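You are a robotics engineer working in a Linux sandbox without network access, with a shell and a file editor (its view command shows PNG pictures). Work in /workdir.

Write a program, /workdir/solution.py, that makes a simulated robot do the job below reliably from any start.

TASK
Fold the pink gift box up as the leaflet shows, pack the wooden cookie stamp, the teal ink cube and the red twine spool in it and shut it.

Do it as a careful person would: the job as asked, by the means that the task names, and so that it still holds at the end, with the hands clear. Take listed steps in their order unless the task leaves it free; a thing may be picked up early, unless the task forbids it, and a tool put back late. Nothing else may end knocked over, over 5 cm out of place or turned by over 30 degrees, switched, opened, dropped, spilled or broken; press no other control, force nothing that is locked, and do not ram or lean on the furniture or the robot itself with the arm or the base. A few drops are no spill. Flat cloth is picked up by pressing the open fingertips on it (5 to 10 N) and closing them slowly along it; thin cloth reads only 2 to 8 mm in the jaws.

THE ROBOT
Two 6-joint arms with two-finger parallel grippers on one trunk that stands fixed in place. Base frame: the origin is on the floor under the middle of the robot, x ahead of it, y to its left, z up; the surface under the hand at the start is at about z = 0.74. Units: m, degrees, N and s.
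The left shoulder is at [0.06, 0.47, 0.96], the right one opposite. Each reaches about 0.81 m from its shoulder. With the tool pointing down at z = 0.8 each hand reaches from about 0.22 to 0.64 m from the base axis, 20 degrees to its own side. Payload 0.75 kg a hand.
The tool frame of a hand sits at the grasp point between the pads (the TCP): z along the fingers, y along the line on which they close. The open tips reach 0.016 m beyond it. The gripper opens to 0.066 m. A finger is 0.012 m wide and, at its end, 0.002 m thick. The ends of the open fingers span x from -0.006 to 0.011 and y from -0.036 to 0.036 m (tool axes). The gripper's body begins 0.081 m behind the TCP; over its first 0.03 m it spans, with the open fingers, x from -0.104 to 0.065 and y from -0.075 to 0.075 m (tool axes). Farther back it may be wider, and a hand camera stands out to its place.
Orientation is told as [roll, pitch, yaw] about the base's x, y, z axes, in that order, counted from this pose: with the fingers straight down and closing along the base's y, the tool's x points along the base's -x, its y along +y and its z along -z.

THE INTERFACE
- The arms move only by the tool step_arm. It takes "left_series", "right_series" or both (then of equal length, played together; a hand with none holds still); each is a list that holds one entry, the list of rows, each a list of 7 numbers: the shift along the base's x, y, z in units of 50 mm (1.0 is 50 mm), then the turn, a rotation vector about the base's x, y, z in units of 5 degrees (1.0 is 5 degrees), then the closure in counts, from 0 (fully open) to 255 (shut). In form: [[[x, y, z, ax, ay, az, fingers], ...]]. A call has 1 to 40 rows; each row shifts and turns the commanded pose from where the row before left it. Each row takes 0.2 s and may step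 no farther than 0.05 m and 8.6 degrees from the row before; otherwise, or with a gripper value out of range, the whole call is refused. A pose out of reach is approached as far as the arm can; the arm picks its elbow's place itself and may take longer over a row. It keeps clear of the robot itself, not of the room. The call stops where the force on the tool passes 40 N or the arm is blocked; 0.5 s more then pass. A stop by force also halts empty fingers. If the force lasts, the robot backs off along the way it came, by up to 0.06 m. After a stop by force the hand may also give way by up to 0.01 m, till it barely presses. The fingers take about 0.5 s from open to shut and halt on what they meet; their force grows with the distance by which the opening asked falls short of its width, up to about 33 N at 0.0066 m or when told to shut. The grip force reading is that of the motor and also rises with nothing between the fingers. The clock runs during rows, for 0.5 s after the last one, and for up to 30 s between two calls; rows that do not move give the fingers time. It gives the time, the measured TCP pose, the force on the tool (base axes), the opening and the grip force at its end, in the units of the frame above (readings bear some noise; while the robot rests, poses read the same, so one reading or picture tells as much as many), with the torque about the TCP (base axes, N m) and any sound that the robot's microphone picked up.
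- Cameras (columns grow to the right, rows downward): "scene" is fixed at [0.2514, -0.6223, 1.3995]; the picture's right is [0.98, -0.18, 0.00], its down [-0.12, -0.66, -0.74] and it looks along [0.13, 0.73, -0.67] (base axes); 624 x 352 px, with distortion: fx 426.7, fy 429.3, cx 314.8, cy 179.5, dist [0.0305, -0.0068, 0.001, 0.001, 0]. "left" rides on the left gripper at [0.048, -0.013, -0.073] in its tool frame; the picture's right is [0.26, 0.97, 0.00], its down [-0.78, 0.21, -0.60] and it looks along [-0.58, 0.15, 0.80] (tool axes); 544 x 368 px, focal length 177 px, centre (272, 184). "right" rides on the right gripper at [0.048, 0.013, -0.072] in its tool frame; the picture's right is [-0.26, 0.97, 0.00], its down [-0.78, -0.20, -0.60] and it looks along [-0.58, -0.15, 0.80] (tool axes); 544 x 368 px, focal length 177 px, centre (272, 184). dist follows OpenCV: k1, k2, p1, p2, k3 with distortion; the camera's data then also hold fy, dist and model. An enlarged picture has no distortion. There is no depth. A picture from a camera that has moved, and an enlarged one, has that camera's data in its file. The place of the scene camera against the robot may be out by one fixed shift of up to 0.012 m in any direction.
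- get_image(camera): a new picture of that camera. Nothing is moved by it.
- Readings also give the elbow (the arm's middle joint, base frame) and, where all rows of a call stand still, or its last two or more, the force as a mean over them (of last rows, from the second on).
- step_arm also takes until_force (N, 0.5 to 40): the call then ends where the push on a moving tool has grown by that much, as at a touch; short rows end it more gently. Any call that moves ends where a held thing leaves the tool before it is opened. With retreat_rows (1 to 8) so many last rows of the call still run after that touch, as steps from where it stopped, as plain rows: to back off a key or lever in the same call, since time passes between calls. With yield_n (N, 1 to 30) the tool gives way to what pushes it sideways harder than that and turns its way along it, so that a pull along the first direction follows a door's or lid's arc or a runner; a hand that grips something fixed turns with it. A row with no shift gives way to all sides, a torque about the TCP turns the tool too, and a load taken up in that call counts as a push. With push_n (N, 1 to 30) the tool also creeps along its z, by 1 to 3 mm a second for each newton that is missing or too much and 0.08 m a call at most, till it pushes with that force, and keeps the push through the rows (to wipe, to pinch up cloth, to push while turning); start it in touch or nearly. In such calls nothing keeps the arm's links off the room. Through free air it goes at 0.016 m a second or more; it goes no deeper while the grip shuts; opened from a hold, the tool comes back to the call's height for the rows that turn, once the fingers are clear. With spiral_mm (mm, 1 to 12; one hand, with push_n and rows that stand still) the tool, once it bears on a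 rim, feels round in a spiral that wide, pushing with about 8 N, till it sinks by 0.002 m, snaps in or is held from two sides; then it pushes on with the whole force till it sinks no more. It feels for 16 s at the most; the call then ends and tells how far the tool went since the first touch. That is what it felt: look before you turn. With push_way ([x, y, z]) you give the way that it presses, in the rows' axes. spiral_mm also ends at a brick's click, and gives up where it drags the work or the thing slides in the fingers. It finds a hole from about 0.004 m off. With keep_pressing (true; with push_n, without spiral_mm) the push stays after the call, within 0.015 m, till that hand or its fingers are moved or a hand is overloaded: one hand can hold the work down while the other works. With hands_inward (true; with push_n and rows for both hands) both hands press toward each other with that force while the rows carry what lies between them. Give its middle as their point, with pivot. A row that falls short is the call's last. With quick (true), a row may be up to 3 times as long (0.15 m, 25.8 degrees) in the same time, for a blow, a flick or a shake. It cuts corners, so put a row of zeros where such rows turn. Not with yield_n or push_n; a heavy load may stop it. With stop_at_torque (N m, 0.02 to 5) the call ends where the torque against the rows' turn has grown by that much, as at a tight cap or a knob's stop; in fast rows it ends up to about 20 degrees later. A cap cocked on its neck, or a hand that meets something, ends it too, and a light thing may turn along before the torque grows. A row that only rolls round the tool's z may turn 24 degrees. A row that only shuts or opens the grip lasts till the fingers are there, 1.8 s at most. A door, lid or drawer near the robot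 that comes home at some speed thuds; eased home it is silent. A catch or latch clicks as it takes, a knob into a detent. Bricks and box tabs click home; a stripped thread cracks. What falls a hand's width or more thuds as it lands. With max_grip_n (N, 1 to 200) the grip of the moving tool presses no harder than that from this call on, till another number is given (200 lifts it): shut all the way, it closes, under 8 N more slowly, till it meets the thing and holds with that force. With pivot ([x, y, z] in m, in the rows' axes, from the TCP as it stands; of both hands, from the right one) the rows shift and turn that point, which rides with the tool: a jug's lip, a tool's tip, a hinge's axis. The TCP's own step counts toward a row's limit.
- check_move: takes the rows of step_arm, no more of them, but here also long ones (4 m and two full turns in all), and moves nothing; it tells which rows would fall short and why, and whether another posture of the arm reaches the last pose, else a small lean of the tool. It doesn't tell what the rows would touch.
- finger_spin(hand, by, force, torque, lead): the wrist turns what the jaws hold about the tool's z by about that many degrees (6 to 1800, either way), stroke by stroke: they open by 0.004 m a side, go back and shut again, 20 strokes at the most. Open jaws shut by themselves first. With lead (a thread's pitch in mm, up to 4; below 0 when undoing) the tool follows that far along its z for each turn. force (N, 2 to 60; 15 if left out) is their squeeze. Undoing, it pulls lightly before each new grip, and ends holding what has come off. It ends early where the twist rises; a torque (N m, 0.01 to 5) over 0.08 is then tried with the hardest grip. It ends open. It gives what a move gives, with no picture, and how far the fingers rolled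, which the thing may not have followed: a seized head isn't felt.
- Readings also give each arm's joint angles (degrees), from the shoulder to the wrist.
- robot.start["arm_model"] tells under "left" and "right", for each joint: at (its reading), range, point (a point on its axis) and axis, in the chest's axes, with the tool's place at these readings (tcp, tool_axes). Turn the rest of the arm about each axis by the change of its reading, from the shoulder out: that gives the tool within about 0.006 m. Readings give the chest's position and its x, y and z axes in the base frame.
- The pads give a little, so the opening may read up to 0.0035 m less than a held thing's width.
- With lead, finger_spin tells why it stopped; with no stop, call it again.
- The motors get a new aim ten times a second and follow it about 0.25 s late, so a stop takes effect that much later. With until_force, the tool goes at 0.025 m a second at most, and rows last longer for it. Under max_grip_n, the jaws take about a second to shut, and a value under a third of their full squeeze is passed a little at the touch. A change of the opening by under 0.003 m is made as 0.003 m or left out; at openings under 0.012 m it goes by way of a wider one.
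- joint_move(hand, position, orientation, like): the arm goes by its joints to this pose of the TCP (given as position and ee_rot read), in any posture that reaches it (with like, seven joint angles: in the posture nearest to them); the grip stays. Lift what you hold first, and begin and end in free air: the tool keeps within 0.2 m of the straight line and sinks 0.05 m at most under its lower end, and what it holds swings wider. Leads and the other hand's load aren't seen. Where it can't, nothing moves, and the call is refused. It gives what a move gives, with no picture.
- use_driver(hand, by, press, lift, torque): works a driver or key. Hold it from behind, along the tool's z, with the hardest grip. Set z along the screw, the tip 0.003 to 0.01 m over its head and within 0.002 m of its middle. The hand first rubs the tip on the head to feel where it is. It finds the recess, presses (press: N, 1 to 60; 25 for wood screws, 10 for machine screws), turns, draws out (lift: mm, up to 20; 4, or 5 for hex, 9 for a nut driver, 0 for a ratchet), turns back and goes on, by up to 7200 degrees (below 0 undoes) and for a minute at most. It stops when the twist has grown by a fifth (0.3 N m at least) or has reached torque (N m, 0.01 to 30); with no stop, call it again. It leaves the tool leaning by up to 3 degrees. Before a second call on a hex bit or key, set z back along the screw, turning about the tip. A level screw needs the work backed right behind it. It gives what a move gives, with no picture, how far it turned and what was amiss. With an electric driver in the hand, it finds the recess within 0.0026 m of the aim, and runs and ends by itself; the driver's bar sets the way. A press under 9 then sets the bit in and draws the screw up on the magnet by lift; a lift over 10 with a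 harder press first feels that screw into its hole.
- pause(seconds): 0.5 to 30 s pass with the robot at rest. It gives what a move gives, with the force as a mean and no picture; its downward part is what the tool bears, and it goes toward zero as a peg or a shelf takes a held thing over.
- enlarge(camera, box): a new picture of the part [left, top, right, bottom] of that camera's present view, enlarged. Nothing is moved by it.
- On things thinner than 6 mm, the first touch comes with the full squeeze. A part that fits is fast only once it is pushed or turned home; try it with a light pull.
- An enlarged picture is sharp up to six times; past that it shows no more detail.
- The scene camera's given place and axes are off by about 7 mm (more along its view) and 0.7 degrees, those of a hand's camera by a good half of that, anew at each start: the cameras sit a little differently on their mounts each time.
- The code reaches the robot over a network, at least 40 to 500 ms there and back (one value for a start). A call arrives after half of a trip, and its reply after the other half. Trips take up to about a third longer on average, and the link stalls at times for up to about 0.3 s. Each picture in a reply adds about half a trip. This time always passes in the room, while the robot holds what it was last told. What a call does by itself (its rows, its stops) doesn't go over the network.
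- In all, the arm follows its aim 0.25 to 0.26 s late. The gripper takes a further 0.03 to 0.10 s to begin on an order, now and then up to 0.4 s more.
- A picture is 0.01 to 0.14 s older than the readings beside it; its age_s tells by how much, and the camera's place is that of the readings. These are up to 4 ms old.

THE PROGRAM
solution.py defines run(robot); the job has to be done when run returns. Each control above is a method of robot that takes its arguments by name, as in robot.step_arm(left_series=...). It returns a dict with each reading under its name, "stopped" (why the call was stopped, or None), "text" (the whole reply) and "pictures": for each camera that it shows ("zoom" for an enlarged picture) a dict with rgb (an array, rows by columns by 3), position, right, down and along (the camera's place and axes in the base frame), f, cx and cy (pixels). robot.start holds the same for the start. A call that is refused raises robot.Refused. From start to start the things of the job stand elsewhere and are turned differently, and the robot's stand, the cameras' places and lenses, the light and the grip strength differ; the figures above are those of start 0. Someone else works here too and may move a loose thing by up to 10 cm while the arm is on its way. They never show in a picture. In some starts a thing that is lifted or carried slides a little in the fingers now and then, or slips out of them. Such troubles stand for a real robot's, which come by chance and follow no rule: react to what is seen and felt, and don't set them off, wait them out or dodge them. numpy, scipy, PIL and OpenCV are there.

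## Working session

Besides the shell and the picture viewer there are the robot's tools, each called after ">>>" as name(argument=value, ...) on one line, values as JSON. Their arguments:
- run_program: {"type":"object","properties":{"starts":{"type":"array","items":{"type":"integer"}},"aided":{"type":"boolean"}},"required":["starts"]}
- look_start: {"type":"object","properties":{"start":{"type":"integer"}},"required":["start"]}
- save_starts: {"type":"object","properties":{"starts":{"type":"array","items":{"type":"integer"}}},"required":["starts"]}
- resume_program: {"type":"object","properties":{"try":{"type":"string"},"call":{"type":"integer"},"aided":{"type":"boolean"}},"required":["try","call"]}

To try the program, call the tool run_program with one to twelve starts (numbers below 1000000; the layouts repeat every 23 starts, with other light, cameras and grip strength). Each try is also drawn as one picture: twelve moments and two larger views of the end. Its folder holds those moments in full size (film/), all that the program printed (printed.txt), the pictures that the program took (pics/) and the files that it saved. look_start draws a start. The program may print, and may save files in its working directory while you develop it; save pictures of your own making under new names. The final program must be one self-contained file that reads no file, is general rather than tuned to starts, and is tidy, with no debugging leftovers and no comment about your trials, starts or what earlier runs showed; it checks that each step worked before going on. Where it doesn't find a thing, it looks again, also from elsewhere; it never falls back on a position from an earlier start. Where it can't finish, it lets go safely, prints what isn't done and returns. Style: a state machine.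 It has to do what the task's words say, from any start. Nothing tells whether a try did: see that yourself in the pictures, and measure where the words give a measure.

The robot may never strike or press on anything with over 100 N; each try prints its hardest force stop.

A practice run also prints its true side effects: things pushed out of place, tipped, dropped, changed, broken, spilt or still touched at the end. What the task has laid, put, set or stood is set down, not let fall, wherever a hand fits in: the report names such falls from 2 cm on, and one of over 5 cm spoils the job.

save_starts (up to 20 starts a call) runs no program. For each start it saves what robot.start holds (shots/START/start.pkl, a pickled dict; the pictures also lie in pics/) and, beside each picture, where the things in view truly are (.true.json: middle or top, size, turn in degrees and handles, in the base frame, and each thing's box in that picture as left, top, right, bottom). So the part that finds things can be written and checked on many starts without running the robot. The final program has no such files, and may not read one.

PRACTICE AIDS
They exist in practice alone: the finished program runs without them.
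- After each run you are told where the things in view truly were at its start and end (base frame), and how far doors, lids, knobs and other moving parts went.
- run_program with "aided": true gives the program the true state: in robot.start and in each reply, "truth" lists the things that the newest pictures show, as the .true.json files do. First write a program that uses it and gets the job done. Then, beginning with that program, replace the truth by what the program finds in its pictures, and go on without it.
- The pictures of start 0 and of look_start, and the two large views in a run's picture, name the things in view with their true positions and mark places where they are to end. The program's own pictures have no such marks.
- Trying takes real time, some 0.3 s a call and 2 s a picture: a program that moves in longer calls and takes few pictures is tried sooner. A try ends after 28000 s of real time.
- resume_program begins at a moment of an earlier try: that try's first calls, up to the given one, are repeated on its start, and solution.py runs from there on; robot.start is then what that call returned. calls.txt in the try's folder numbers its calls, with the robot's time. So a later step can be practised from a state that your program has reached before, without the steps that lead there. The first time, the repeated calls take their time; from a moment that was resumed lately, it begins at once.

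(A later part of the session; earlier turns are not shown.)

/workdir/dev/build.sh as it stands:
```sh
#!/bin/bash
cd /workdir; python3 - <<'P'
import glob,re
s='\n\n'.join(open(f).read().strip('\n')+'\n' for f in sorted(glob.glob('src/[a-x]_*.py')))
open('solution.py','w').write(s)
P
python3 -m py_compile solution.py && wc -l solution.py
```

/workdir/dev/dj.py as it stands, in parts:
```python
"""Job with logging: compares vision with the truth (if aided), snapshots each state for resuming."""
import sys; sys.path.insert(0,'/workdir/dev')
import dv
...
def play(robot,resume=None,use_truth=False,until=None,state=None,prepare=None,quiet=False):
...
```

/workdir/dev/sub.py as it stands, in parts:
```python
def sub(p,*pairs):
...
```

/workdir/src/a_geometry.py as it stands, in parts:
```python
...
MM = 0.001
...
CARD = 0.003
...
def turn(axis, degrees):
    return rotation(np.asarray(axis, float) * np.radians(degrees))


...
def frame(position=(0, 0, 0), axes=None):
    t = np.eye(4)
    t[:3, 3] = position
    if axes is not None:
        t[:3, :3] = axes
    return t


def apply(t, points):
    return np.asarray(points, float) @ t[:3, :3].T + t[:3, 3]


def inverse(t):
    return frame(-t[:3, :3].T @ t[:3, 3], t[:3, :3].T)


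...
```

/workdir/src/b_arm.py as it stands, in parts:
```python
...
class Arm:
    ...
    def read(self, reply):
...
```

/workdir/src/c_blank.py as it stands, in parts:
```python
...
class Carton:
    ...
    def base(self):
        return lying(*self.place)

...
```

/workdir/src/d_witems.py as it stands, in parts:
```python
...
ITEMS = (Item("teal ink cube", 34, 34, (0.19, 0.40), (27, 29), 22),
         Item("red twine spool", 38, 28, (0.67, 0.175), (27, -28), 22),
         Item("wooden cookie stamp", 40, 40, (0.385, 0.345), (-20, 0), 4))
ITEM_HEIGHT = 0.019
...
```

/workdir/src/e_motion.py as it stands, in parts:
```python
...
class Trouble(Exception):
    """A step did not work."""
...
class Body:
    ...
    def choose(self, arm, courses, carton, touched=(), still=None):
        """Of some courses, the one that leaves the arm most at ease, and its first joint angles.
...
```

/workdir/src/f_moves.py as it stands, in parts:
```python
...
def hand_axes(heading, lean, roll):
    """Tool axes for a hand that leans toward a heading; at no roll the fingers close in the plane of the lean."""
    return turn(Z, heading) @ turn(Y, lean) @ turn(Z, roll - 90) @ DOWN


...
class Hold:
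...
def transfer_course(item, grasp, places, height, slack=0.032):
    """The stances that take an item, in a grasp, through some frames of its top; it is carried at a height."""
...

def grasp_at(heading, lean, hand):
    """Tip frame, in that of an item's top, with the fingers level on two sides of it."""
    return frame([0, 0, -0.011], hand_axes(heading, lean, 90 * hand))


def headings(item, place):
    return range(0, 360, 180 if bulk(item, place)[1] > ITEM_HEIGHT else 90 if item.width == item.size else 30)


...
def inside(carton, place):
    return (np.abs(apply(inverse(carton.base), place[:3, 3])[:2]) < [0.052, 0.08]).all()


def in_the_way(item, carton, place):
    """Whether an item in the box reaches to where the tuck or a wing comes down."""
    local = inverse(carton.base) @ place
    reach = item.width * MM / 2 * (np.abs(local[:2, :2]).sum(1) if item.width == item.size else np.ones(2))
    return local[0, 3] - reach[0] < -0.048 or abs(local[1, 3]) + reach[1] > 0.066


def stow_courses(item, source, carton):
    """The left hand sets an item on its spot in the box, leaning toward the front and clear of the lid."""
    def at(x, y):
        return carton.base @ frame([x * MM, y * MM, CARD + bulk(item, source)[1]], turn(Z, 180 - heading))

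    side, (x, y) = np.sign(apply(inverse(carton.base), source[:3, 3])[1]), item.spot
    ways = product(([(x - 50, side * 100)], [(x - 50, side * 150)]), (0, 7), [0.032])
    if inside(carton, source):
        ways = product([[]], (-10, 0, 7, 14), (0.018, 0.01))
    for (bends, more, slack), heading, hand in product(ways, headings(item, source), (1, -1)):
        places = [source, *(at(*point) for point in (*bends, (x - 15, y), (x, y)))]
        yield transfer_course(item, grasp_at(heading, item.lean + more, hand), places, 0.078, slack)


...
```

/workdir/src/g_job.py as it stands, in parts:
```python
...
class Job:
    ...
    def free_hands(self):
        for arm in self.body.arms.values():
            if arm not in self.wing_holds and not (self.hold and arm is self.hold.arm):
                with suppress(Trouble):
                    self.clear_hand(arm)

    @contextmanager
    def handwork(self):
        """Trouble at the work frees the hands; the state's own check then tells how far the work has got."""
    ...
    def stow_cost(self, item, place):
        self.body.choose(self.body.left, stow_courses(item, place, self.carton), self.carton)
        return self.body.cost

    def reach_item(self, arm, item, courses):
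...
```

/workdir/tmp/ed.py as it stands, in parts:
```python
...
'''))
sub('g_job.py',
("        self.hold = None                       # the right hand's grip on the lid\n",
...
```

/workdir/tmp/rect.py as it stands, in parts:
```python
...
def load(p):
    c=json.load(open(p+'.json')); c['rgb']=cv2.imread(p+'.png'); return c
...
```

```bash
cd /workdir && grep -n "def choose" -A62 src/e_motion.py; grep -n "def hand_axes" -A8 src/*.py | cut -d- -f3-
```

```text
193:    def choose(self, arm, courses, carton, touched=(), still=None):
194-        """Of some courses, the one that leaves the arm most at ease, and its first joint angles.
195-        The box lies still for so many stances."""
196-        rated = sorted(((*arm.chain.postures([s.pose for s in course]), course) for course in courses),
197-                       key=lambda entry: entry[0])
198-        best = (np.inf, None, None)
199-        for cost, path, course in rated:
200-            if cost >= best[0]:
201-                break
202-            room = self.clearances(arm, path, [s.gap for s in course], carton, touched)[:still].min()
203-            best = min(best, (cost + discomfort([room / 0.01]), path[0], course), key=lambda entry: entry[0])
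204-        self.cost = best[0]
205-        return best[2], arm.chain.solve(best[2][0].pose, best[1])[0]
206-
207-    def route(self, arm, goal, gap, carton):
208-        """Joint angles, one set a row, of a way through free air to the goal's joint angles."""
209-        def lifted(q, height):
210-            lift = arm.chain.solve(raised(backed(arm.chain.forward(q), height / 3), height), q)[0]
211-            return lift + max(min(LEAST_BEND, q[2]) - lift[2], 0) * np.array([0, -0.5, 1, 0, -0.5 * np.cos(lift[3]), 0])
212-
213-        def rows(corners):
214-            path = [corners[0]]
215-            for a, b in zip(corners, corners[1:]):
216-                frames = [arm.chain.forward(a + s * (b - a)) for s in np.linspace(0, 1, 7)]
217-                distance, angle = 6 * np.max([apart(*pair) for pair in zip(frames, frames[1:])], 0)
218-                count = int(np.ceil(max(distance / 0.035, angle / 7, np.degrees(np.abs(b - a).max()) / 10)))
219-                path += [a + (b - a) * (k + 1) / count for k in range(count)]
220-            return path
221-
222-        rest = arm.chain.postures([arm.rest_pose])[1][0]
223-        heights = sorted(product((0, 0.06, 0.14), repeat=2), key=sum)
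224-        best = (-1, None)
225-        for via, (first, last) in product(([], [rest]), heights):
226-            path = rows([arm.aim, lifted(arm.aim, first), *via, lifted(goal, last), goal]) + [goal]
227-            room = self.clearances(arm, path, [gap] * len(path), carton)
228-            above = [apply(arm.chain.forward(q), [0, 0, 0])[2] - TABLE for q in path]
229-            room = np.minimum(room, above)
230-            best = max(best, (room.min() - min(0.015, room[0], room[-1]), path), key=lambda pair: pair[0])
231-            if best[0] > -0.002:
232-                break
233-        return best[1][1:]
234-
235-    def travel(self, arm, courses, carton, touched=(), still=None):
236-        """Go through free air to the beginning of the best of some courses, and give that course."""
237-        course, goal = self.choose(arm, courses, carton, touched, still)
238-        if apart(arm.chain.forward(goal), course[0].pose)[0] > 0.002:
239-            raise Trouble(f"the {arm.side} hand does not reach {np.round(course[0].pose[:3, 3], 3)}")
240-        path = self.route(arm, goal, max(course[0].gap, arm.gap), carton)
241-        straight = [k for k, q in enumerate(path) if abs(q[4]) < np.radians(14)]
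242-        rows = [(q, closure(course[0].gap), np.zeros(3)) for q in path]
243-        if arm.astray and not straight:
244-            straight = [len(path) - 1]
245-        if straight:
246-            beyond = min(straight[-1] + 1, len(path) - 1)
247-            self.play({arm: rows[:straight[0]]})
248-            rows = rows[beyond if self.swing(arm, path[beyond]) else straight[0]:]
249-        self.play({arm: rows})
250-        return course
251-
252-    def begin(self, arm, courses, carton, touched, still=None):
253-        """Travel to the best of some courses, and see that the box is still where it was."""
254-        course = self.travel(arm, courses, carton, touched, still)
255-        if self.wary:
src/f_moves.py:138:def hand_axes(heading, lean, roll):
    """Tool axes for a hand that leans toward a heading; at no roll the fingers close in the plane of the lean."""
    return turn(Z, heading) @ turn(Y, lean) @ turn(Z, roll - 90) @ DOWN


FINGER_EDGES = np.array([(*(finger_size(depth) * turn(Z, angle)[:2, 0]), -depth)
                         for depth in range(0, 60, 2) for angle in range(0, 360, 30)]) * MM
```

```bash
cd /workdir && python3 - <<'EOF'
import sys; sys.path.insert(0,'/workdir/dev')
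from sub import sub
sub('f_moves.py',
('''def grasp_at(heading, lean, hand):
    """Tip frame, in that of an item's top, with the fingers level on two sides of it."""
    return frame([0, 0, -0.011], hand_axes(heading, lean, 90 * hand))
''','''def grasp_at(heading, lean, hand, ahead=0.0):
    """Tip frame, in that of an item's top, with the fingers level on two sides of it and so far ahead of its middle."""
    return frame(turn(Z, heading) @ [ahead, 0, -0.011], hand_axes(heading, lean, 90 * hand))


def astride(carton, stance):
    """Whether a wall of the box would come between the fingers."""
    tips = apply(inverse(carton.base) @ stance.pose, np.outer((0.5, -0.5), stance.gap * Y))
    return (np.abs(tips[:, :2]) < [0.058, 0.088]).all(1).sum() == 1
'''),
('''    """The left hand sets an item on its spot in the box, leaning toward the front and clear of the lid."""''',
'''    """The left hand sets an item on its spot in the box, leaning toward the front and clear of the lid.
    A block that lies close to a wall may be taken off its middle."""'''),
('''    ways = product(([(x - 50, side * 100)], [(x - 50, side * 150)]), (0, 7), [0.032])
    if inside(carton, source):
        ways = product([[]], (-10, 0, 7, 14), (0.018, 0.01))
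    for (bends, more, slack), heading, hand in product(ways, headings(item, source), (1, -1)):
        places = [source, *(at(*point) for point in (*bends, (x - 15, y), (x, y)))]
        yield transfer_course(item, grasp_at(heading, item.lean + more, hand), places, 0.078, slack)
''','''    ways = product(([(x - 50, side * 100)], [(x - 50, side * 150)]), (0, 7), [0.032], [0])
    if inside(carton, source):
        ways = product([[]], (-10, 0, 7, 14), (0.018, 0.01), (0, -0.01, 0.01) if item.width == item.size else [0])
    for (bends, more, slack, ahead), heading, hand in product(ways, headings(item, source), (1, -1)):
        places = [source, *(at(*point) for point in (*bends, (x - 15, y), (x, y)))]
        course = transfer_course(item, grasp_at(heading, item.lean + more, hand, ahead), places, 0.078, slack)
        if not astride(carton, course.grip[0]):
            yield course
'''))
sub('e_motion.py',
('''        best = (np.inf, None, None)
        for cost, path, course in rated:
''','''        if not rated:
            raise Trouble(f"there is no room for the {arm.side} hand")
        best = (np.inf, None, None)
        for cost, path, course in rated:
'''))
sub('g_job.py',
('''        self.body.choose(self.body.left, stow_courses(item, place, self.carton), self.carton)
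        return self.body.cost
''','''        with suppress(Trouble):
            self.body.choose(self.body.left, stow_courses(item, place, self.carton), self.carton)
            return self.body.cost
        return np.inf
'''))
EOF
cat > tmp/reg.py <<'EOF'
import sys; sys.path.insert(0,'/workdir/dev')
from dj import *
import io,contextlib
V=pickle.loads(pickle.load(open('/workdir/runs/099_start43/snaps.pkl','rb'))[632])[0]; B=V['body']; C=V['carton']
for it,x,y,yaw in [(2,-37,-7,0),(2,-31,6,0),(2,-30,0,30),(2,-29,0,45),(2,-37,40,0),(2,-37,64,0),(2,-10,64,0),(2,-10,-64,0),(0,-40,0,0),(0,20,66,0),(0,20,-66,0),(1,-38,0,0),(1,20,-64,0),(1,0,64,0),(2,-20,0,0)]:
    item=ITEMS[it]; P=C.base@frame([x*MM,y*MM,CARD+ITEM_HEIGHT],turn(Z,yaw)); t0=time.time()
    try:
        with contextlib.redirect_stdout(io.StringIO()): c,_=B.choose(B.left,stow_courses(item,P,C),C)
        g=inverse(C.base)@c.grip[0].pose
        print(item.name[:4],x,y,yaw,in_the_way(item,C,P),'cost %.1f'%B.cost,'tip',(g[:2,3]*1e3).round(),'close',g[:2,1].round(1),'z',g[:2,2].round(2),'gap %.0f'%(c.grip[0].gap*1e3),'%.1fs'%(time.time()-t0))
    except Trouble as e: print(item.name[:4],x,y,yaw,e)
EOF
python3 tmp/reg.py
```

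```text
wood -37 -7 0 True cost 1.0 tip [-27.  -7.] close [-0. -1.] z [ 0.07 -0.  ] gap 50 0.7s
wood -31 6 0 True cost 0.3 tip [-21.   6.] close [-0. -1.] z [ 0.07 -0.  ] gap 50 0.9s
wood -30 0 30 True cost 2.5 tip [-21.   5.] close [ 0.5 -0.9] z [-0.09 -0.05] gap 58 1.2s
wood -29 0 45 True cost 3.3 tip [-36.  -7.] close [ 0.7 -0.7] z [0.05 0.05] gap 50 1.5s
wood -37 40 0 True cost 1.6 tip [-27.  40.] close [-0. -1.] z [ 0.07 -0.  ] gap 50 0.7s
wood -37 64 0 there is no room for the left hand
wood -10 64 0 True cost 3.1 tip [-10.  64.] close [-1.  0.] z [0.   0.19] gap 58 0.8s
wood -10 -64 0 True cost 3.1 tip [-10. -54.] close [-1.  0.] z [0.  0.1] gap 58 0.8s
teal -40 0 0 True cost 3.8 tip [-40.   0.] close [-0. -1.] z [ 0.21 -0.  ] gap 44 0.7s
teal 20 66 0 True cost 4.5 tip [20. 66.] close [-1.  0.] z [-0.   -0.37] gap 44 0.8s
teal 20 -66 0 True cost 3.0 tip [ 30. -66.] close [-0. -1.] z [ 0.48 -0.  ] gap 44 0.8s
red  -38 0 0 True cost 3.3 tip [-38.   0.] close [-0.5 -0.9] z [ 0.18 -0.1 ] gap 56 0.7s
red  20 -64 0 True cost 2.9 tip [ 20. -64.] close [ 0.5 -0.9] z [0.51 0.29] gap 48 0.9s
red  0 64 0 True cost 3.2 tip [ 0. 64.] close [ 0.9 -0.5] z [0.19 0.32] gap 48 0.9s
wood -20 0 0 False cost 0.0 tip [-10.   0.] close [-0. -1.] z [ 0.07 -0.  ] gap 58 0.3s
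```

```bash
cd /workdir && sed -i 's/< \[0.058, 0.088\]).all(1).sum() == 1/< [0.057, 0.085]).all(1).sum() == 1/' src/f_moves.py && cat > solution.py <<'EOF'
import sys,os; sys.path.insert(0,'/workdir/dev')
from dj import *
def run(robot):
    play(robot,quiet=True,resume=('99.43',632))
EOF
grep -n "def rundir" -A6 dev/*.py | head -12
```

```text
dev/dv.py:159:def rundir(r):
dev/dv.py-160-    "'67.3' = run 67 start 3"
dev/dv.py-161-    a,*b=str(r).split('.'); return glob.glob('/workdir/runs/%03d_start%s'%(int(a),b[0] if b else '*'))[0]
dev/dv.py-162-_route=Body.route
dev/dv.py-163-def _loud_route(self,arm,goal,gap,carton):
dev/dv.py-164-    path=_route(self,arm,goal,gap,carton); room=self.clearances(arm,[arm.aim]+path,[gap]*(len(path)+1),carton); k=room.argmin()
dev/dv.py-165-    if room[k]<min(.006,room[0]-.003,room[-1]-.003): print('  route',arm.side,'%d/%d'%(k,len(path)),why(self,arm,[Stance(arm.chain.forward(path[k-1]),gap)],carton).split(') ')[1])
```

>>> resume_program(try="099_start43", call=632, aided=true)

```text
start 43: the program ran to its end; ended at 1628 s after 124 calls; force stops 0; side effects: none; picture: runs/100_start43/film.png
truly, at the start (base frame, m): pink gift box middle [0.327, 0.113, 0.741], turned -77.0 degrees; wooden cookie stamp middle [0.549, -0.312, 0.753], turned 17.0 degrees; pink gift box inside top [0.331, 0.114, 0.743], turned -77.0 degrees; teal ink cube middle [0.527, -0.24, 0.753], turned 17.0 degrees; red twine spool middle [0.505, -0.169, 0.753], turned 17.0 degrees; pink gift box back wall middle [0.416, 0.134, 0.741], turned to -0.0 degrees (shut 90.0, open 0.0); pink gift box right outer wall middle [0.356, -0.008, 0.741], turned to -0.0 degrees (shut 90.0, open 0.0); pink gift box front wall middle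 [0.24, 0.092, 0.741], turned to 0.0 degrees (shut 90.0, open 0.0); pink gift box right back ear middle [0.441, 0.021, 0.741], turned to 0.0 degrees (shut 90.0, open 0.0); pink gift box right wall top middle [0.364, -0.042, 0.741], turned to 0.0 degrees (shut 90.0, open 0.0); pink gift box right front ear middle [0.268, -0.021, 0.741], turned to -0.0 degrees (shut 90.0, open 0.0); pink gift box left outer wall middle [0.298, 0.235, 0.741], turned to -0.0 degrees (shut 90.0, open 0.0); pink gift box right inner wall middle [0.372, -0.076, 0.741], turned to 0.0 degrees (shut 90.0, open 0.0); pink gift box left back ear middle [0.387, 0.247, 0.741], turned to 0.0 degrees (shut 90.0, open 0.0); pink gift box lid middle [0.502, 0.155, 0.741], turned to -0.0 degrees (shut 90.0, open 0.0); pink gift box left front ear middle [0.214, 0.205, 0.741], turned to -0.0 degrees (shut 90.0, open 0.0)
truly, at the end (base frame, m): pink gift box right wall top middle [0.381, 0.307, 0.805], turned to 81.0 degrees (shut 90.0, open 0.0); pink gift box right lid wing middle [0.378, 0.294, 0.779], turned to 103.3 degrees (shut 90.0, open 0.0); pink gift box right outer wall middle [0.381, 0.311, 0.773], turned to 89.6 degrees (shut 90.0, open 0.0); pink gift box right inner wall middle [0.38, 0.304, 0.775], turned to 98.2 degrees (shut 90.0, open 0.0); pink gift box lid middle [0.368, 0.218, 0.802], turned to 91.5 degrees (shut 90.0, open 0.0); pink gift box back wall middle [0.31, 0.226, 0.773], turned to 90.8 degrees (shut 90.0, open 0.0); pink gift box front wall middle [0.427, 0.21, 0.773], turned to 89.4 degrees (shut 90.0, open 0.0); pink gift box left wall top middle [0.356, 0.129, 0.805], turned to 81.3 degrees (shut 90.0, open 0.0); narrow kit tray middle [0.526, -0.24, 0.745], turned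 17.0 degrees; pink gift box left inner wall middle [0.357, 0.133, 0.775], turned to 98.0 degrees (shut 90.0, open 0.0); pink gift box left outer wall middle [0.356, 0.126, 0.773], turned to 89.6 degrees (shut 90.0, open 0.0)
truly, parts that move: pink gift box back wall turns from 90 (shut) to 0 (open) degrees: -0 at the start, -0 to 91.2 on the way, 90.8 at the end; pink gift box right outer wall turns from 90 (shut) to 0 (open) degrees: -0 at the start, -0 to 90.4 on the way, 89.6 at the end; pink gift box front wall turns from 90 (shut) to 0 (open) degrees: 0 at the start, 0 to 153.7 on the way, 89.4 at the end; pink gift box right back ear turns from 90 (shut) to 0 (open) degrees: 0 at the start, -1.4 to 155.7 on the way, 89.5 at the end; pink gift box right wall top turns from 90 (shut) to 0 (open) degrees: 0 at the start, -0.3 to 99.7 on the way, 81 at the end; pink gift box right front ear turns from 90 (shut) to 0 (open) degrees: -0 at the start, -49.3 to 148.7 on the way, 89.5 at the end; pink gift box left outer wall turns from 90 (shut) to 0 (open) degrees: -0 at the start, -0.9 to 90.4 on the way, 89.6 at the end; pink gift box right inner wall turns from 90 (shut) to 0 (open) degrees: 0 at the start, 0 to 106.6 on the way, 98.2 at the end
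The box is packed and shut.
[756 1627s] end, real 340s
```

```bash
cd /workdir && head -12 runs/100_start43/trace.txt | cut -c1-120; bash dev/build.sh && cp solution.py keep/solution_101.py && rm -rf keep/src_101 && cp -r src keep/src_101; python3 - <<'EOF'
import ast,re
s=open('/workdir/solution.py').read()
print(max(len(l) for l in s.split('\n')), re.findall(r'\bopen\(|import \w+|from \w+',s)[:20])
t=ast.parse(s); names=[n.name for n in ast.walk(t) if isinstance(n,(ast.FunctionDef,ast.ClassDef))]
print([n for n in names if len(re.findall(r'\b'+n+r'\b',s))<2])
EOF
```

```text
[632 1381s] stow_item
     B=90 |368 224 -189  ~ 0.98 err 0.5 -1.8 -0.0 Lt81:+4 Li98:-3
  cost 1.4 left [] post 0.00 (d0.44 pitch48 slack36) front/fing64@2:-2
     638 stamp 0.39  MISSED [0.406, 0.222, 0.752] tilt0
     638 stamp 0.39 [405. 224. 761.] err 0 -1 yaw 10 tilt0
  cost 2.2 left [] post 0.00 (d0.44 pitch48 slack36) front/fing46@2:-5
     left [378. 221.] post 0.00 (d0.44 pitch48 slack36) front/fing46@2:-5
     653 stamp 1.27 [391. 218. 761.] err 0 -1 yaw -2 tilt0
[653 1416s] crease_tuck
     B=90 |371 222 -187  ~ 0.99 err 0.4 -1.7 -0.1 Lt81:+4 Li98:-3
     Rt=81 |370 222 -187  ~ 0.96 err 0.3 0.0 -0.4 Lt81:+4 Li98:-3 Rt81:+4 chk 0.99/210
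     tuck=60 Rt=85 |378 216 -190  ~ 0.97 err -0.2 -3.1 0.2 B91:-4 lid-1:+5 Lt81:+4 Li98:-3
2462 solution.py
130 ['from many', 'import re', 'from collections', 'import Counter', 'from contextlib', 'import contextmanager', 'from copy', 'import copy', 'from itertools', 'import product', 'from typing', 'import NamedTuple', 'import cv2', 'import numpy', 'from scipy', 'import map_coordinates', 'from scipy', 'import cdist', 'from scipy', 'import Rotation']
[]
```

>>> run_program(starts=[125,126,127,128,129,130,131,132,133,134,135,136])

```text
start 125: the program ran to its end; ended at 1348 s after 714 calls; force stops 0; side effects: none; picture: runs/101_start125/film.png
truly, at the start (base frame, m): pink gift box middle [0.348, 0.214, 0.741], turned -71.0 degrees; wooden cookie stamp middle [0.472, -0.227, 0.753], turned 97.0 degrees; pink gift box inside top [0.351, 0.216, 0.743], turned -71.0 degrees; teal ink cube middle [0.398, -0.236, 0.753], turned 97.0 degrees; red twine spool middle [0.323, -0.245, 0.753], turned 97.0 degrees; pink gift box right front ear middle [0.301, 0.076, 0.741], turned to -0.0 degrees (shut 90.0, open 0.0); pink gift box right outer wall middle [0.388, 0.096, 0.741], turned to -0.0 degrees (shut 90.0, open 0.0); pink gift box right wall top middle [0.399, 0.063, 0.741], turned to 0.0 degrees (shut 90.0, open 0.0); pink gift box right inner wall middle [0.41, 0.03, 0.741], turned to 0.0 degrees (shut 90.0, open 0.0); pink gift box front wall middle [0.262, 0.185, 0.741], turned to 0.0 degrees (shut 90.0, open 0.0); narrow kit tray middle [0.398, -0.236, 0.745], turned 97.0 degrees; pink gift box right back ear middle [0.47, 0.133, 0.741], turned to 0.0 degrees (shut 90.0, open 0.0); pink gift box back wall middle [0.434, 0.243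, 0.741], turned to -0.0 degrees (shut 90.0, open 0.0); pink gift box right lid wing middle [0.552, 0.172, 0.741], turned to 0.0 degrees (shut 90.0, open 0.0); pink gift box left front ear middle [0.226, 0.296, 0.741], turned to -0.0 degrees (shut 90.0, open 0.0); pink gift box left outer wall middle [0.307, 0.333, 0.741], turned to -0.0 degrees (shut 90.0, open 0.0)
truly, at the end (base frame, m): pink gift box right wall top middle [0.382, 0.311, 0.805], turned to 89.4 degrees (shut 90.0, open 0.0); pink gift box right lid wing middle [0.379, 0.298, 0.779], turned to 103.3 degrees (shut 90.0, open 0.0); pink gift box right outer wall middle [0.383, 0.315, 0.773], turned to 89.6 degrees (shut 90.0, open 0.0); pink gift box lid middle [0.367, 0.222, 0.802], turned to 91.5 degrees (shut 90.0, open 0.0); narrow kit tray middle [0.397, -0.235, 0.745], turned 97.0 degrees; pink gift box back wall middle [0.31, 0.232, 0.773], turned to 90.8 degrees (shut 90.0, open 0.0); pink gift box front wall middle [0.427, 0.213, 0.773], turned to 89.4 degrees (shut 90.0, open 0.0); pink gift box left wall top middle [0.354, 0.133, 0.805], turned to 88.9 degrees (shut 90.0, open 0.0); pink gift box left inner wall middle [0.354, 0.137, 0.774], turned to 90.4 degrees (shut 90.0, open 0.0); pink gift box left outer wall middle [0.353, 0.13, 0.773], turned to 89.6 degrees (shut 90.0, open 0.0)
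truly, parts that move: pink gift box right front ear turns from 90 (shut) to 0 (open) degrees: -0 at the start, -47 to 142.3 on the way, 89.5 at the end; pink gift box right outer wall turns from 90 (shut) to 0 (open) degrees: -0 at the start, -1.7 to 90.4 on the way, 89.6 at the end; pink gift box right wall top turns from 90 (shut) to 0 (open) degrees: 0 at the start, -0.3 to 99.4 on the way, 89.4 at the end; pink gift box right inner wall turns from 90 (shut) to 0 (open) degrees: 0 at the start, 0 to 107.4 on the way, 90 at the end; pink gift box front wall turns from 90 (shut) to 0 (open) degrees: 0 at the start, 0 to 153.1 on the way, 89.4 at the end; pink gift box right back ear turns from 90 (shut) to 0 (open) degrees: 0 at the start, -1 to 152.3 on the way, 89.5 at the end; pink gift box back wall turns from 90 (shut) to 0 (open) degrees: -0 at the start, -0 to 91.2 on the way, 90.8 at the end; pink gift box right lid wing turns from 90 (shut) to 0 (open) degrees: 0 at the start, 0 to 172 on the way, 103.3 at the end
The box is packed and shut.

start 126: the program ran to its end; ended at 1557 s after 762 calls; force stops 0; side effects: none; picture: runs/101_start126/film.png
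truly, at the start (base frame, m): pink gift box middle [0.273, 0.188, 0.741], turned -60.0 degrees; wooden cookie stamp middle [0.409, -0.237, 0.753], turned -63.0 degrees; pink gift box inside top [0.276, 0.19, 0.743], turned -60.0 degrees; teal ink cube middle [0.476, -0.203, 0.753], turned -63.0 degrees; red twine spool middle [0.543, -0.169, 0.753], turned -63.0 degrees; pink gift box right back ear middle [0.408, 0.132, 0.741], turned to 0.0 degrees (shut 90.0, open 0.0); pink gift box right outer wall middle [0.335, 0.08, 0.741], turned to -0.0 degrees (shut 90.0, open 0.0); pink gift box right wall top middle [0.353, 0.05, 0.741], turned to 0.0 degrees (shut 90.0, open 0.0); pink gift box right lid wing middle [0.481, 0.187, 0.741], turned to 0.0 degrees (shut 90.0, open 0.0); pink gift box back wall middle [0.351, 0.233, 0.741], turned to -0.0 degrees (shut 90.0, open 0.0); pink gift box right inner wall middle [0.37, 0.02, 0.741], turned to 0.0 degrees (shut 90.0, open 0.0); pink gift box lid middle [0.428, 0.278, 0.741], turned to -0.0 degrees (shut 90.0, open 0.0); pink gift box right front ear middle [0.254, 0.043, 0.741], turned to -0.0 degrees (shut 90.0, open 0.0); pink gift box front wall middle [0.195, 0.143, 0.741], turned to 0.0 degrees (shut 90.0, open 0.0); pink gift box tuck flap middle [0.502, 0.32, 0.741], turned to -0.0 degrees (shut 90.0, open 0.0); pink gift box left back ear middle [0.292, 0.333, 0.741], turned to 0.0 degrees (shut 90.0, open 0.0)
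truly, at the end (base frame, m): pink gift box right wall top middle [0.383, 0.31, 0.805], turned to 83.3 degrees (shut 90.0, open 0.0); pink gift box right outer wall middle [0.384, 0.314, 0.773], turned to 89.6 degrees (shut 90.0, open 0.0); pink gift box right lid wing middle [0.381, 0.297, 0.779], turned to 103.2 degrees (shut 90.0, open 0.0); pink gift box right inner wall middle [0.383, 0.307, 0.774], turned to 96.0 degrees (shut 90.0, open 0.0); pink gift box lid middle [0.371, 0.221, 0.802], turned to 91.5 degrees (shut 90.0, open 0.0); pink gift box back wall middle [0.314, 0.228, 0.773], turned to 90.8 degrees (shut 90.0, open 0.0); narrow kit tray middle [0.475, -0.204, 0.745], turned -63.0 degrees; pink gift box front wall middle [0.431, 0.214, 0.773], turned to 89.3 degrees (shut 90.0, open 0.0); pink gift box left wall top middle [0.361, 0.131, 0.804], turned to 91.7 degrees (shut 90.0, open 0.0); pink gift box left inner wall middle [0.361, 0.135, 0.773], turned to 87.6 degrees (shut 90.0, open 0.0); pink gift box left outer wall middle [0.361, 0.128, 0.773], turned to 89.6 degrees (shut 90.0, open 0.0)
truly, parts that move: pink gift box right back ear turns from 90 (shut) to 0 (open) degrees: 0 at the start, -2.6 to 154.5 on the way, 89.5 at the end; pink gift box right outer wall turns from 90 (shut) to 0 (open) degrees: -0 at the start, -0 to 90.5 on the way, 89.6 at the end; pink gift box right wall top turns from 90 (shut) to 0 (open) degrees: 0 at the start, -0.2 to 99.6 on the way, 83.3 at the end; pink gift box right lid wing turns from 90 (shut) to 0 (open) degrees: 0 at the start, -1.2 to 172 on the way, 103.2 at the end; pink gift box back wall turns from 90 (shut) to 0 (open) degrees: -0 at the start, -0 to 91.2 on the way, 90.8 at the end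; pink gift box right inner wall turns from 90 (shut) to 0 (open) degrees: 0 at the start, 0 to 112.5 on the way, 96 at the end; pink gift box lid turns from 90 (shut) to 0 (open) degrees: -0 at the start, -0.3 to 91.5 on the way, 91.5 at the end; pink gift box right front ear turns from 90 (shut) to 0 (open) degrees: -0 at the start, -23.4 to 146.9 on the way, 89.5 at the end
The box is packed and shut.

start 127: the program ran to its end; ended at 1517 s after 772 calls; force stops 0; side effects: none; picture: runs/101_start127/film.png
truly, at the start (base frame, m): pink gift box middle [0.322, 0.173, 0.741], turned -59.0 degrees; wooden cookie stamp middle [0.501, -0.157, 0.753], turned 132.0 degrees; pink gift box inside top [0.325, 0.175, 0.743], turned -59.0 degrees; teal ink cube middle [0.446, -0.207, 0.753], turned 132.0 degrees; red twine spool middle [0.39, -0.257, 0.753], turned 132.0 degrees; pink gift box right outer wall middle [0.387, 0.066, 0.741], turned to -0.0 degrees (shut 90.0, open 0.0); pink gift box front wall middle [0.245, 0.126, 0.741], turned to 0.0 degrees (shut 90.0, open 0.0); pink gift box right front ear middle [0.306, 0.027, 0.741], turned to -0.0 degrees (shut 90.0, open 0.0); pink gift box right wall top middle [0.405, 0.036, 0.741], turned to 0.0 degrees (shut 90.0, open 0.0); pink gift box back wall middle [0.399, 0.22, 0.741], turned to -0.0 degrees (shut 90.0, open 0.0); pink gift box right back ear middle [0.458, 0.12, 0.741], turned to 0.0 degrees (shut 90.0, open 0.0); pink gift box right inner wall middle [0.423, 0.007, 0.741], turned to 0.0 degrees (shut 90.0, open 0.0); narrow kit tray middle [0.446, -0.207, 0.745], turned 132.0 degrees; pink gift box left outer wall middle [0.257, 0.279, 0.741], turned to -0.0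 degrees (shut 90.0, open 0.0); pink gift box left front ear middle [0.185, 0.225, 0.741], turned to -0.0 degrees (shut 90.0, open 0.0); pink gift box left back ear middle [0.337, 0.318, 0.741], turned to 0.0 degrees (shut 90.0, open 0.0)
truly, at the end (base frame, m): pink gift box right wall top middle [0.382, 0.314, 0.805], turned to 80.9 degrees (shut 90.0, open 0.0); pink gift box right lid wing middle [0.379, 0.301, 0.779], turned to 103.2 degrees (shut 90.0, open 0.0); pink gift box right outer wall middle [0.383, 0.318, 0.773], turned to 89.6 degrees (shut 90.0, open 0.0); pink gift box right inner wall middle [0.382, 0.311, 0.775], turned to 98.4 degrees (shut 90.0, open 0.0); pink gift box lid middle [0.368, 0.225, 0.802], turned to 91.5 degrees (shut 90.0, open 0.0); pink gift box back wall middle [0.311, 0.234, 0.773], turned to 90.8 degrees (shut 90.0, open 0.0); narrow kit tray middle [0.446, -0.208, 0.745], turned 132.0 degrees; pink gift box front wall middle [0.427, 0.216, 0.773], turned to 89.3 degrees (shut 90.0, open 0.0); pink gift box left wall top middle [0.355, 0.136, 0.805], turned to 80.8 degrees (shut 90.0, open 0.0); pink gift box left inner wall middle [0.355, 0.14, 0.775], turned to 98.5 degrees (shut 90.0, open 0.0); pink gift box left outer wall middle [0.354, 0.133, 0.773], turned to 89.6 degrees (shut 90.0, open 0.0)
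truly, parts that move: pink gift box right outer wall turns from 90 (shut) to 0 (open) degrees: -0 at the start, -0 to 90.4 on the way, 89.6 at the end; pink gift box front wall turns from 90 (shut) to 0 (open) degrees: 0 at the start, 0 to 153.1 on the way, 89.3 at the end; pink gift box right front ear turns from 90 (shut) to 0 (open) degrees: -0 at the start, -47.1 to 145.6 on the way, 89.5 at the end; pink gift box right wall top turns from 90 (shut) to 0 (open) degrees: 0 at the start, -0.3 to 99.7 on the way, 80.9 at the end; pink gift box back wall turns from 90 (shut) to 0 (open) degrees: -0 at the start, -0 to 91.2 on the way, 90.8 at the end; pink gift box right back ear turns from 90 (shut) to 0 (open) degrees: 0 at the start, -0.8 to 153.2 on the way, 89.5 at the end; pink gift box right inner wall turns from 90 (shut) to 0 (open) degrees: 0 at the start, 0 to 112.7 on the way, 98.4 at the end; pink gift box left outer wall turns from 90 (shut) to 0 (open) degrees: -0 at the start, -4.7 to 90.4 on the way, 89.6 at the end
The box is packed and shut.

start 128: the program ran to its end; ended at 1392 s after 719 calls; force stops 0; side effects: none; picture: runs/101_start128/film.png
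truly, at the start (base frame, m): pink gift box middle [0.37, 0.134, 0.741], turned -61.0 degrees; wooden cookie stamp middle [0.403, -0.183, 0.753], turned -64.0 degrees; pink gift box inside top [0.373, 0.136, 0.743], turned -61.0 degrees; teal ink cube middle [0.471, -0.15, 0.753], turned -64.0 degrees; red twine spool middle [0.538, -0.118, 0.753], turned -64.0 degrees; pink gift box back wall middle [0.449, 0.179, 0.741], turned to -0.0 degrees (shut 90.0, open 0.0); pink gift box left outer wall middle [0.309, 0.243, 0.741], turned to -0.0 degrees (shut 90.0, open 0.0); pink gift box left back ear middle [0.391, 0.279, 0.741], turned to 0.0 degrees (shut 90.0, open 0.0); pink gift box left wall top middle [0.292, 0.274, 0.741], turned to 0.0 degrees (shut 90.0, open 0.0); pink gift box front wall middle [0.291, 0.09, 0.741], turned to 0.0 degrees (shut 90.0, open 0.0); pink gift box left front ear middle [0.235, 0.192, 0.741], turned to -0.0 degrees (shut 90.0, open 0.0); pink gift box lid middle [0.526, 0.222, 0.741], turned to -0.0 degrees (shut 90.0, open 0.0); pink gift box left inner wall middle [0.275, 0.304, 0.741], turned to 0.0 degrees (shut 90.0, open 0.0); pink gift box left lid wing middle [0.476, 0.314, 0.741], turned to 0.0 degrees (shut 90.0, open 0.0); pink gift box right front ear middle [0.349, -0.011, 0.741], turned to -0.0 degrees (shut 90.0, open 0.0); pink gift box right back ear middle [0.504, 0.076, 0.741], turned to 0.0 degrees (shut 90.0, open 0.0)
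truly, at the end (base frame, m): pink gift box right wall top middle [0.383, 0.303, 0.805], turned to 81.3 degrees (shut 90.0, open 0.0); pink gift box right lid wing middle [0.38, 0.289, 0.779], turned to 103.2 degrees (shut 90.0, open 0.0); pink gift box right outer wall middle [0.384, 0.306, 0.773], turned to 89.6 degrees (shut 90.0, open 0.0); pink gift box right inner wall middle [0.383, 0.299, 0.775], turned to 98.0 degrees (shut 90.0, open 0.0); pink gift box lid middle [0.368, 0.214, 0.802], turned to 91.5 degrees (shut 90.0, open 0.0); pink gift box back wall middle [0.311, 0.223, 0.773], turned to 90.8 degrees (shut 90.0, open 0.0); pink gift box front wall middle [0.428, 0.204, 0.773], turned to 89.3 degrees (shut 90.0, open 0.0); pink gift box left wall top middle [0.355, 0.124, 0.805], turned to 80.9 degrees (shut 90.0, open 0.0); narrow kit tray middle [0.47, -0.151, 0.745], turned -64.0 degrees; pink gift box left inner wall middle [0.356, 0.128, 0.775], turned to 98.3 degrees (shut 90.0, open 0.0); pink gift box left outer wall middle [0.355, 0.121, 0.773], turned to 89.6 degrees (shut 90.0, open 0.0)
truly, parts that move: pink gift box back wall turns from 90 (shut) to 0 (open) degrees: -0 at the start, -0 to 91.2 on the way, 90.8 at the end; pink gift box left outer wall turns from 90 (shut) to 0 (open) degrees: -0 at the start, -0 to 90.5 on the way, 89.6 at the end; pink gift box left back ear turns from 90 (shut) to 0 (open) degrees: 0 at the start, -1.4 to 160.7 on the way, 89.5 at the end; pink gift box left wall top turns from 90 (shut) to 0 (open) degrees: 0 at the start, 0 to 99.4 on the way, 80.9 at the end; pink gift box front wall turns from 90 (shut) to 0 (open) degrees: 0 at the start, 0 to 154.4 on the way, 89.3 at the end; pink gift box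 left front ear turns from 90 (shut) to 0 (open) degrees: -0 at the start, -51.6 to 138.3 on the way, 89.5 at the end; pink gift box lid turns from 90 (shut) to 0 (open) degrees: -0 at the start, -2.2 to 91.5 on the way, 91.5 at the end; pink gift box left inner wall turns from 90 (shut) to 0 (open) degrees: 0 at the start, 0 to 104.6 on the way, 98.3 at the end
The box is packed and shut.

start 129: the program ran to its end; ended at 1613 s after 800 calls; force stops 0; side effects: none; picture: runs/101_start129/film.png
truly, at the start (base frame, m): pink gift box middle [0.318, 0.168, 0.741], turned -100.0 degrees; wooden cookie stamp middle [0.483, -0.255, 0.753], turned 5.0 degrees; pink gift box inside top [0.322, 0.167, 0.743], turned -100.0 degrees; teal ink cube middle [0.477, -0.18, 0.753], turned 5.0 degrees; red twine spool middle [0.471, -0.105, 0.753], turned 5.0 degrees; pink gift box right inner wall middle [0.284, -0.023, 0.741], turned to 0.0 degrees (shut 90.0, open 0.0); pink gift box back wall middle [0.407, 0.152, 0.741], turned to -0.0 degrees (shut 90.0, open 0.0); pink gift box right wall top middle [0.29, 0.011, 0.741], turned to 0.0 degrees (shut 90.0, open 0.0); pink gift box front wall middle [0.229, 0.184, 0.741], turned to 0.0 degrees (shut 90.0, open 0.0); narrow kit tray middle [0.477, -0.18, 0.745], turned 5.0 degrees; pink gift box right outer wall middle [0.296, 0.045, 0.741], turned to -0.0 degrees (shut 90.0, open 0.0); pink gift box right back ear middle [0.385, 0.038, 0.741], turned to 0.0 degrees (shut 90.0, open 0.0); pink gift box right front ear middle [0.21, 0.069, 0.741], turned to -0.0 degrees (shut 90.0, open 0.0); pink gift box left outer wall middle [0.34, 0.291, 0.741], turned to -0.0 degrees (shut 90.0, open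 0.0); pink gift box left back ear middle [0.426, 0.267, 0.741], turned to 0.0 degrees (shut 90.0, open 0.0); pink gift box left front ear middle [0.251, 0.298, 0.741], turned to -0.0 degrees (shut 90.0, open 0.0)
truly, at the end (base frame, m): pink gift box right wall top middle [0.383, 0.306, 0.804], turned to 92.7 degrees (shut 90.0, open 0.0); pink gift box right lid wing middle [0.38, 0.293, 0.779], turned to 103.3 degrees (shut 90.0, open 0.0); pink gift box right outer wall middle [0.384, 0.31, 0.773], turned to 89.6 degrees (shut 90.0, open 0.0); pink gift box lid middle [0.367, 0.217, 0.802], turned to 91.5 degrees (shut 90.0, open 0.0); pink gift box back wall middle [0.31, 0.227, 0.773], turned to 90.8 degrees (shut 90.0, open 0.0); pink gift box front wall middle [0.426, 0.207, 0.773], turned to 89.3 degrees (shut 90.0, open 0.0); narrow kit tray middle [0.477, -0.18, 0.745], turned 5.0 degrees; pink gift box left wall top middle [0.353, 0.128, 0.805], turned to 85.8 degrees (shut 90.0, open 0.0); pink gift box left inner wall middle [0.353, 0.132, 0.774], turned to 93.5 degrees (shut 90.0, open 0.0); pink gift box left outer wall middle [0.352, 0.125, 0.773], turned to 89.6 degrees (shut 90.0, open 0.0)
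truly, parts that move: pink gift box right inner wall turns from 90 (shut) to 0 (open) degrees: 0 at the start, 0 to 103.9 on the way, 86.6 at the end; pink gift box back wall turns from 90 (shut) to 0 (open) degrees: -0 at the start, -0 to 91.2 on the way, 90.8 at the end; pink gift box right wall top turns from 90 (shut) to 0 (open) degrees: 0 at the start, -0.3 to 99.7 on the way, 92.7 at the end; pink gift box front wall turns from 90 (shut) to 0 (open) degrees: 0 at the start, 0 to 155.2 on the way, 89.3 at the end; pink gift box right outer wall turns from 90 (shut) to 0 (open) degrees: -0 at the start, -0 to 90.4 on the way, 89.6 at the end; pink gift box right back ear turns from 90 (shut) to 0 (open) degrees: 0 at the start, -1.9 to 152.2 on the way, 89.5 at the end; pink gift box right front ear turns from 90 (shut) to 0 (open) degrees: -0 at the start, -54.4 to 146.9 on the way, 89.5 at the end; pink gift box left outer wall turns from 90 (shut) to 0 (open) degrees: -0 at the start, -4.6 to 90.5 on the way, 89.6 at the end
The box is packed and shut.

start 130: the program ran to its end; ended at 1821 s after 834 calls; force stops 0; side effects: none; picture: runs/101_start130/film.png
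truly, at the start (base frame, m): pink gift box middle [0.334, 0.184, 0.741], turned -103.0 degrees; wooden cookie stamp middle [0.543, -0.127, 0.753], turned 92.0 degrees; pink gift box inside top [0.338, 0.183, 0.743], turned -103.0 degrees; teal ink cube middle [0.468, -0.129, 0.753], turned 92.0 degrees; red twine spool middle [0.393, -0.131, 0.753], turned 92.0 degrees; pink gift box right outer wall middle [0.307, 0.062, 0.741], turned to -0.0 degrees (shut 90.0, open 0.0); pink gift box right inner wall middle [0.292, -0.005, 0.741], turned to 0.0 degrees (shut 90.0, open 0.0); pink gift box back wall middle [0.423, 0.164, 0.741], turned to -0.0 degrees (shut 90.0, open 0.0); pink gift box front wall middle [0.246, 0.204, 0.741], turned to 0.0 degrees (shut 90.0, open 0.0); pink gift box right back ear middle [0.396, 0.051, 0.741], turned to 0.0 degrees (shut 90.0, open 0.0); narrow kit tray middle [0.468, -0.129, 0.745], turned 92.0 degrees; pink gift box right front ear middle [0.222, 0.09, 0.741], turned to -0.0 degrees (shut 90.0, open 0.0); pink gift box right wall top middle [0.299, 0.028, 0.741], turned to 0.0 degrees (shut 90.0, open 0.0); pink gift box left outer wall middle [0.362, 0.306, 0.741], turned to -0.0 degrees (shut 90.0, open 0.0); pink gift box left back ear middle [0.447, 0.278, 0.741], turned to 0.0 degrees (shut 90.0, open 0.0); pink gift box left front ear middle [0.273, 0.317, 0.741], turned to -0.0 degrees (shut 90.0, open 0.0)
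truly, at the end (base frame, m): pink gift box right wall top middle [0.381, 0.313, 0.805], turned to 81.1 degrees (shut 90.0, open 0.0); pink gift box right lid wing middle [0.377, 0.3, 0.779], turned to 103.3 degrees (shut 90.0, open 0.0); pink gift box right outer wall middle [0.381, 0.316, 0.773], turned to 89.6 degrees (shut 90.0, open 0.0); pink gift box right inner wall middle [0.38, 0.309, 0.775], turned to 98.2 degrees (shut 90.0, open 0.0); pink gift box lid middle [0.363, 0.224, 0.802], turned to 91.5 degrees (shut 90.0, open 0.0); pink gift box back wall middle [0.307, 0.235, 0.773], turned to 90.9 degrees (shut 90.0, open 0.0); pink gift box front wall middle [0.422, 0.213, 0.773], turned to 89.3 degrees (shut 90.0, open 0.0); pink gift box left wall top middle [0.347, 0.136, 0.805], turned to 80.9 degrees (shut 90.0, open 0.0); pink gift box left inner wall middle [0.348, 0.139, 0.775], turned to 98.4 degrees (shut 90.0, open 0.0); pink gift box left outer wall middle [0.347, 0.132, 0.773], turned to 89.6 degrees (shut 90.0, open 0.0); narrow kit tray middle [0.467, -0.129, 0.745], turned 92.0 degrees
truly, parts that move: pink gift box right outer wall turns from 90 (shut) to 0 (open) degrees: -0 at the start, -0 to 90.4 on the way, 89.6 at the end; pink gift box right inner wall turns from 90 (shut) to 0 (open) degrees: 0 at the start, 0 to 105.4 on the way, 98.2 at the end; pink gift box back wall turns from 90 (shut) to 0 (open) degrees: -0 at the start, -0 to 91.2 on the way, 90.9 at the end; pink gift box front wall turns from 90 (shut) to 0 (open) degrees: 0 at the start, 0 to 153.2 on the way, 89.3 at the end; pink gift box right back ear turns from 90 (shut) to 0 (open) degrees: 0 at the start, -1.4 to 158.5 on the way, 89.5 at the end; pink gift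 box right front ear turns from 90 (shut) to 0 (open) degrees: -0 at the start, -47.3 to 153.2 on the way, 89.5 at the end; pink gift box right wall top turns from 90 (shut) to 0 (open) degrees: 0 at the start, -0.3 to 99.7 on the way, 81.1 at the end; pink gift box left outer wall turns from 90 (shut) to 0 (open) degrees: -0 at the start, -4.4 to 90.9 on the way, 89.6 at the end
The box is packed and shut.

start 131: the program ran to its end; ended at 1578 s after 738 calls; force stops 0; side effects: none; picture: runs/101_start131/film.png
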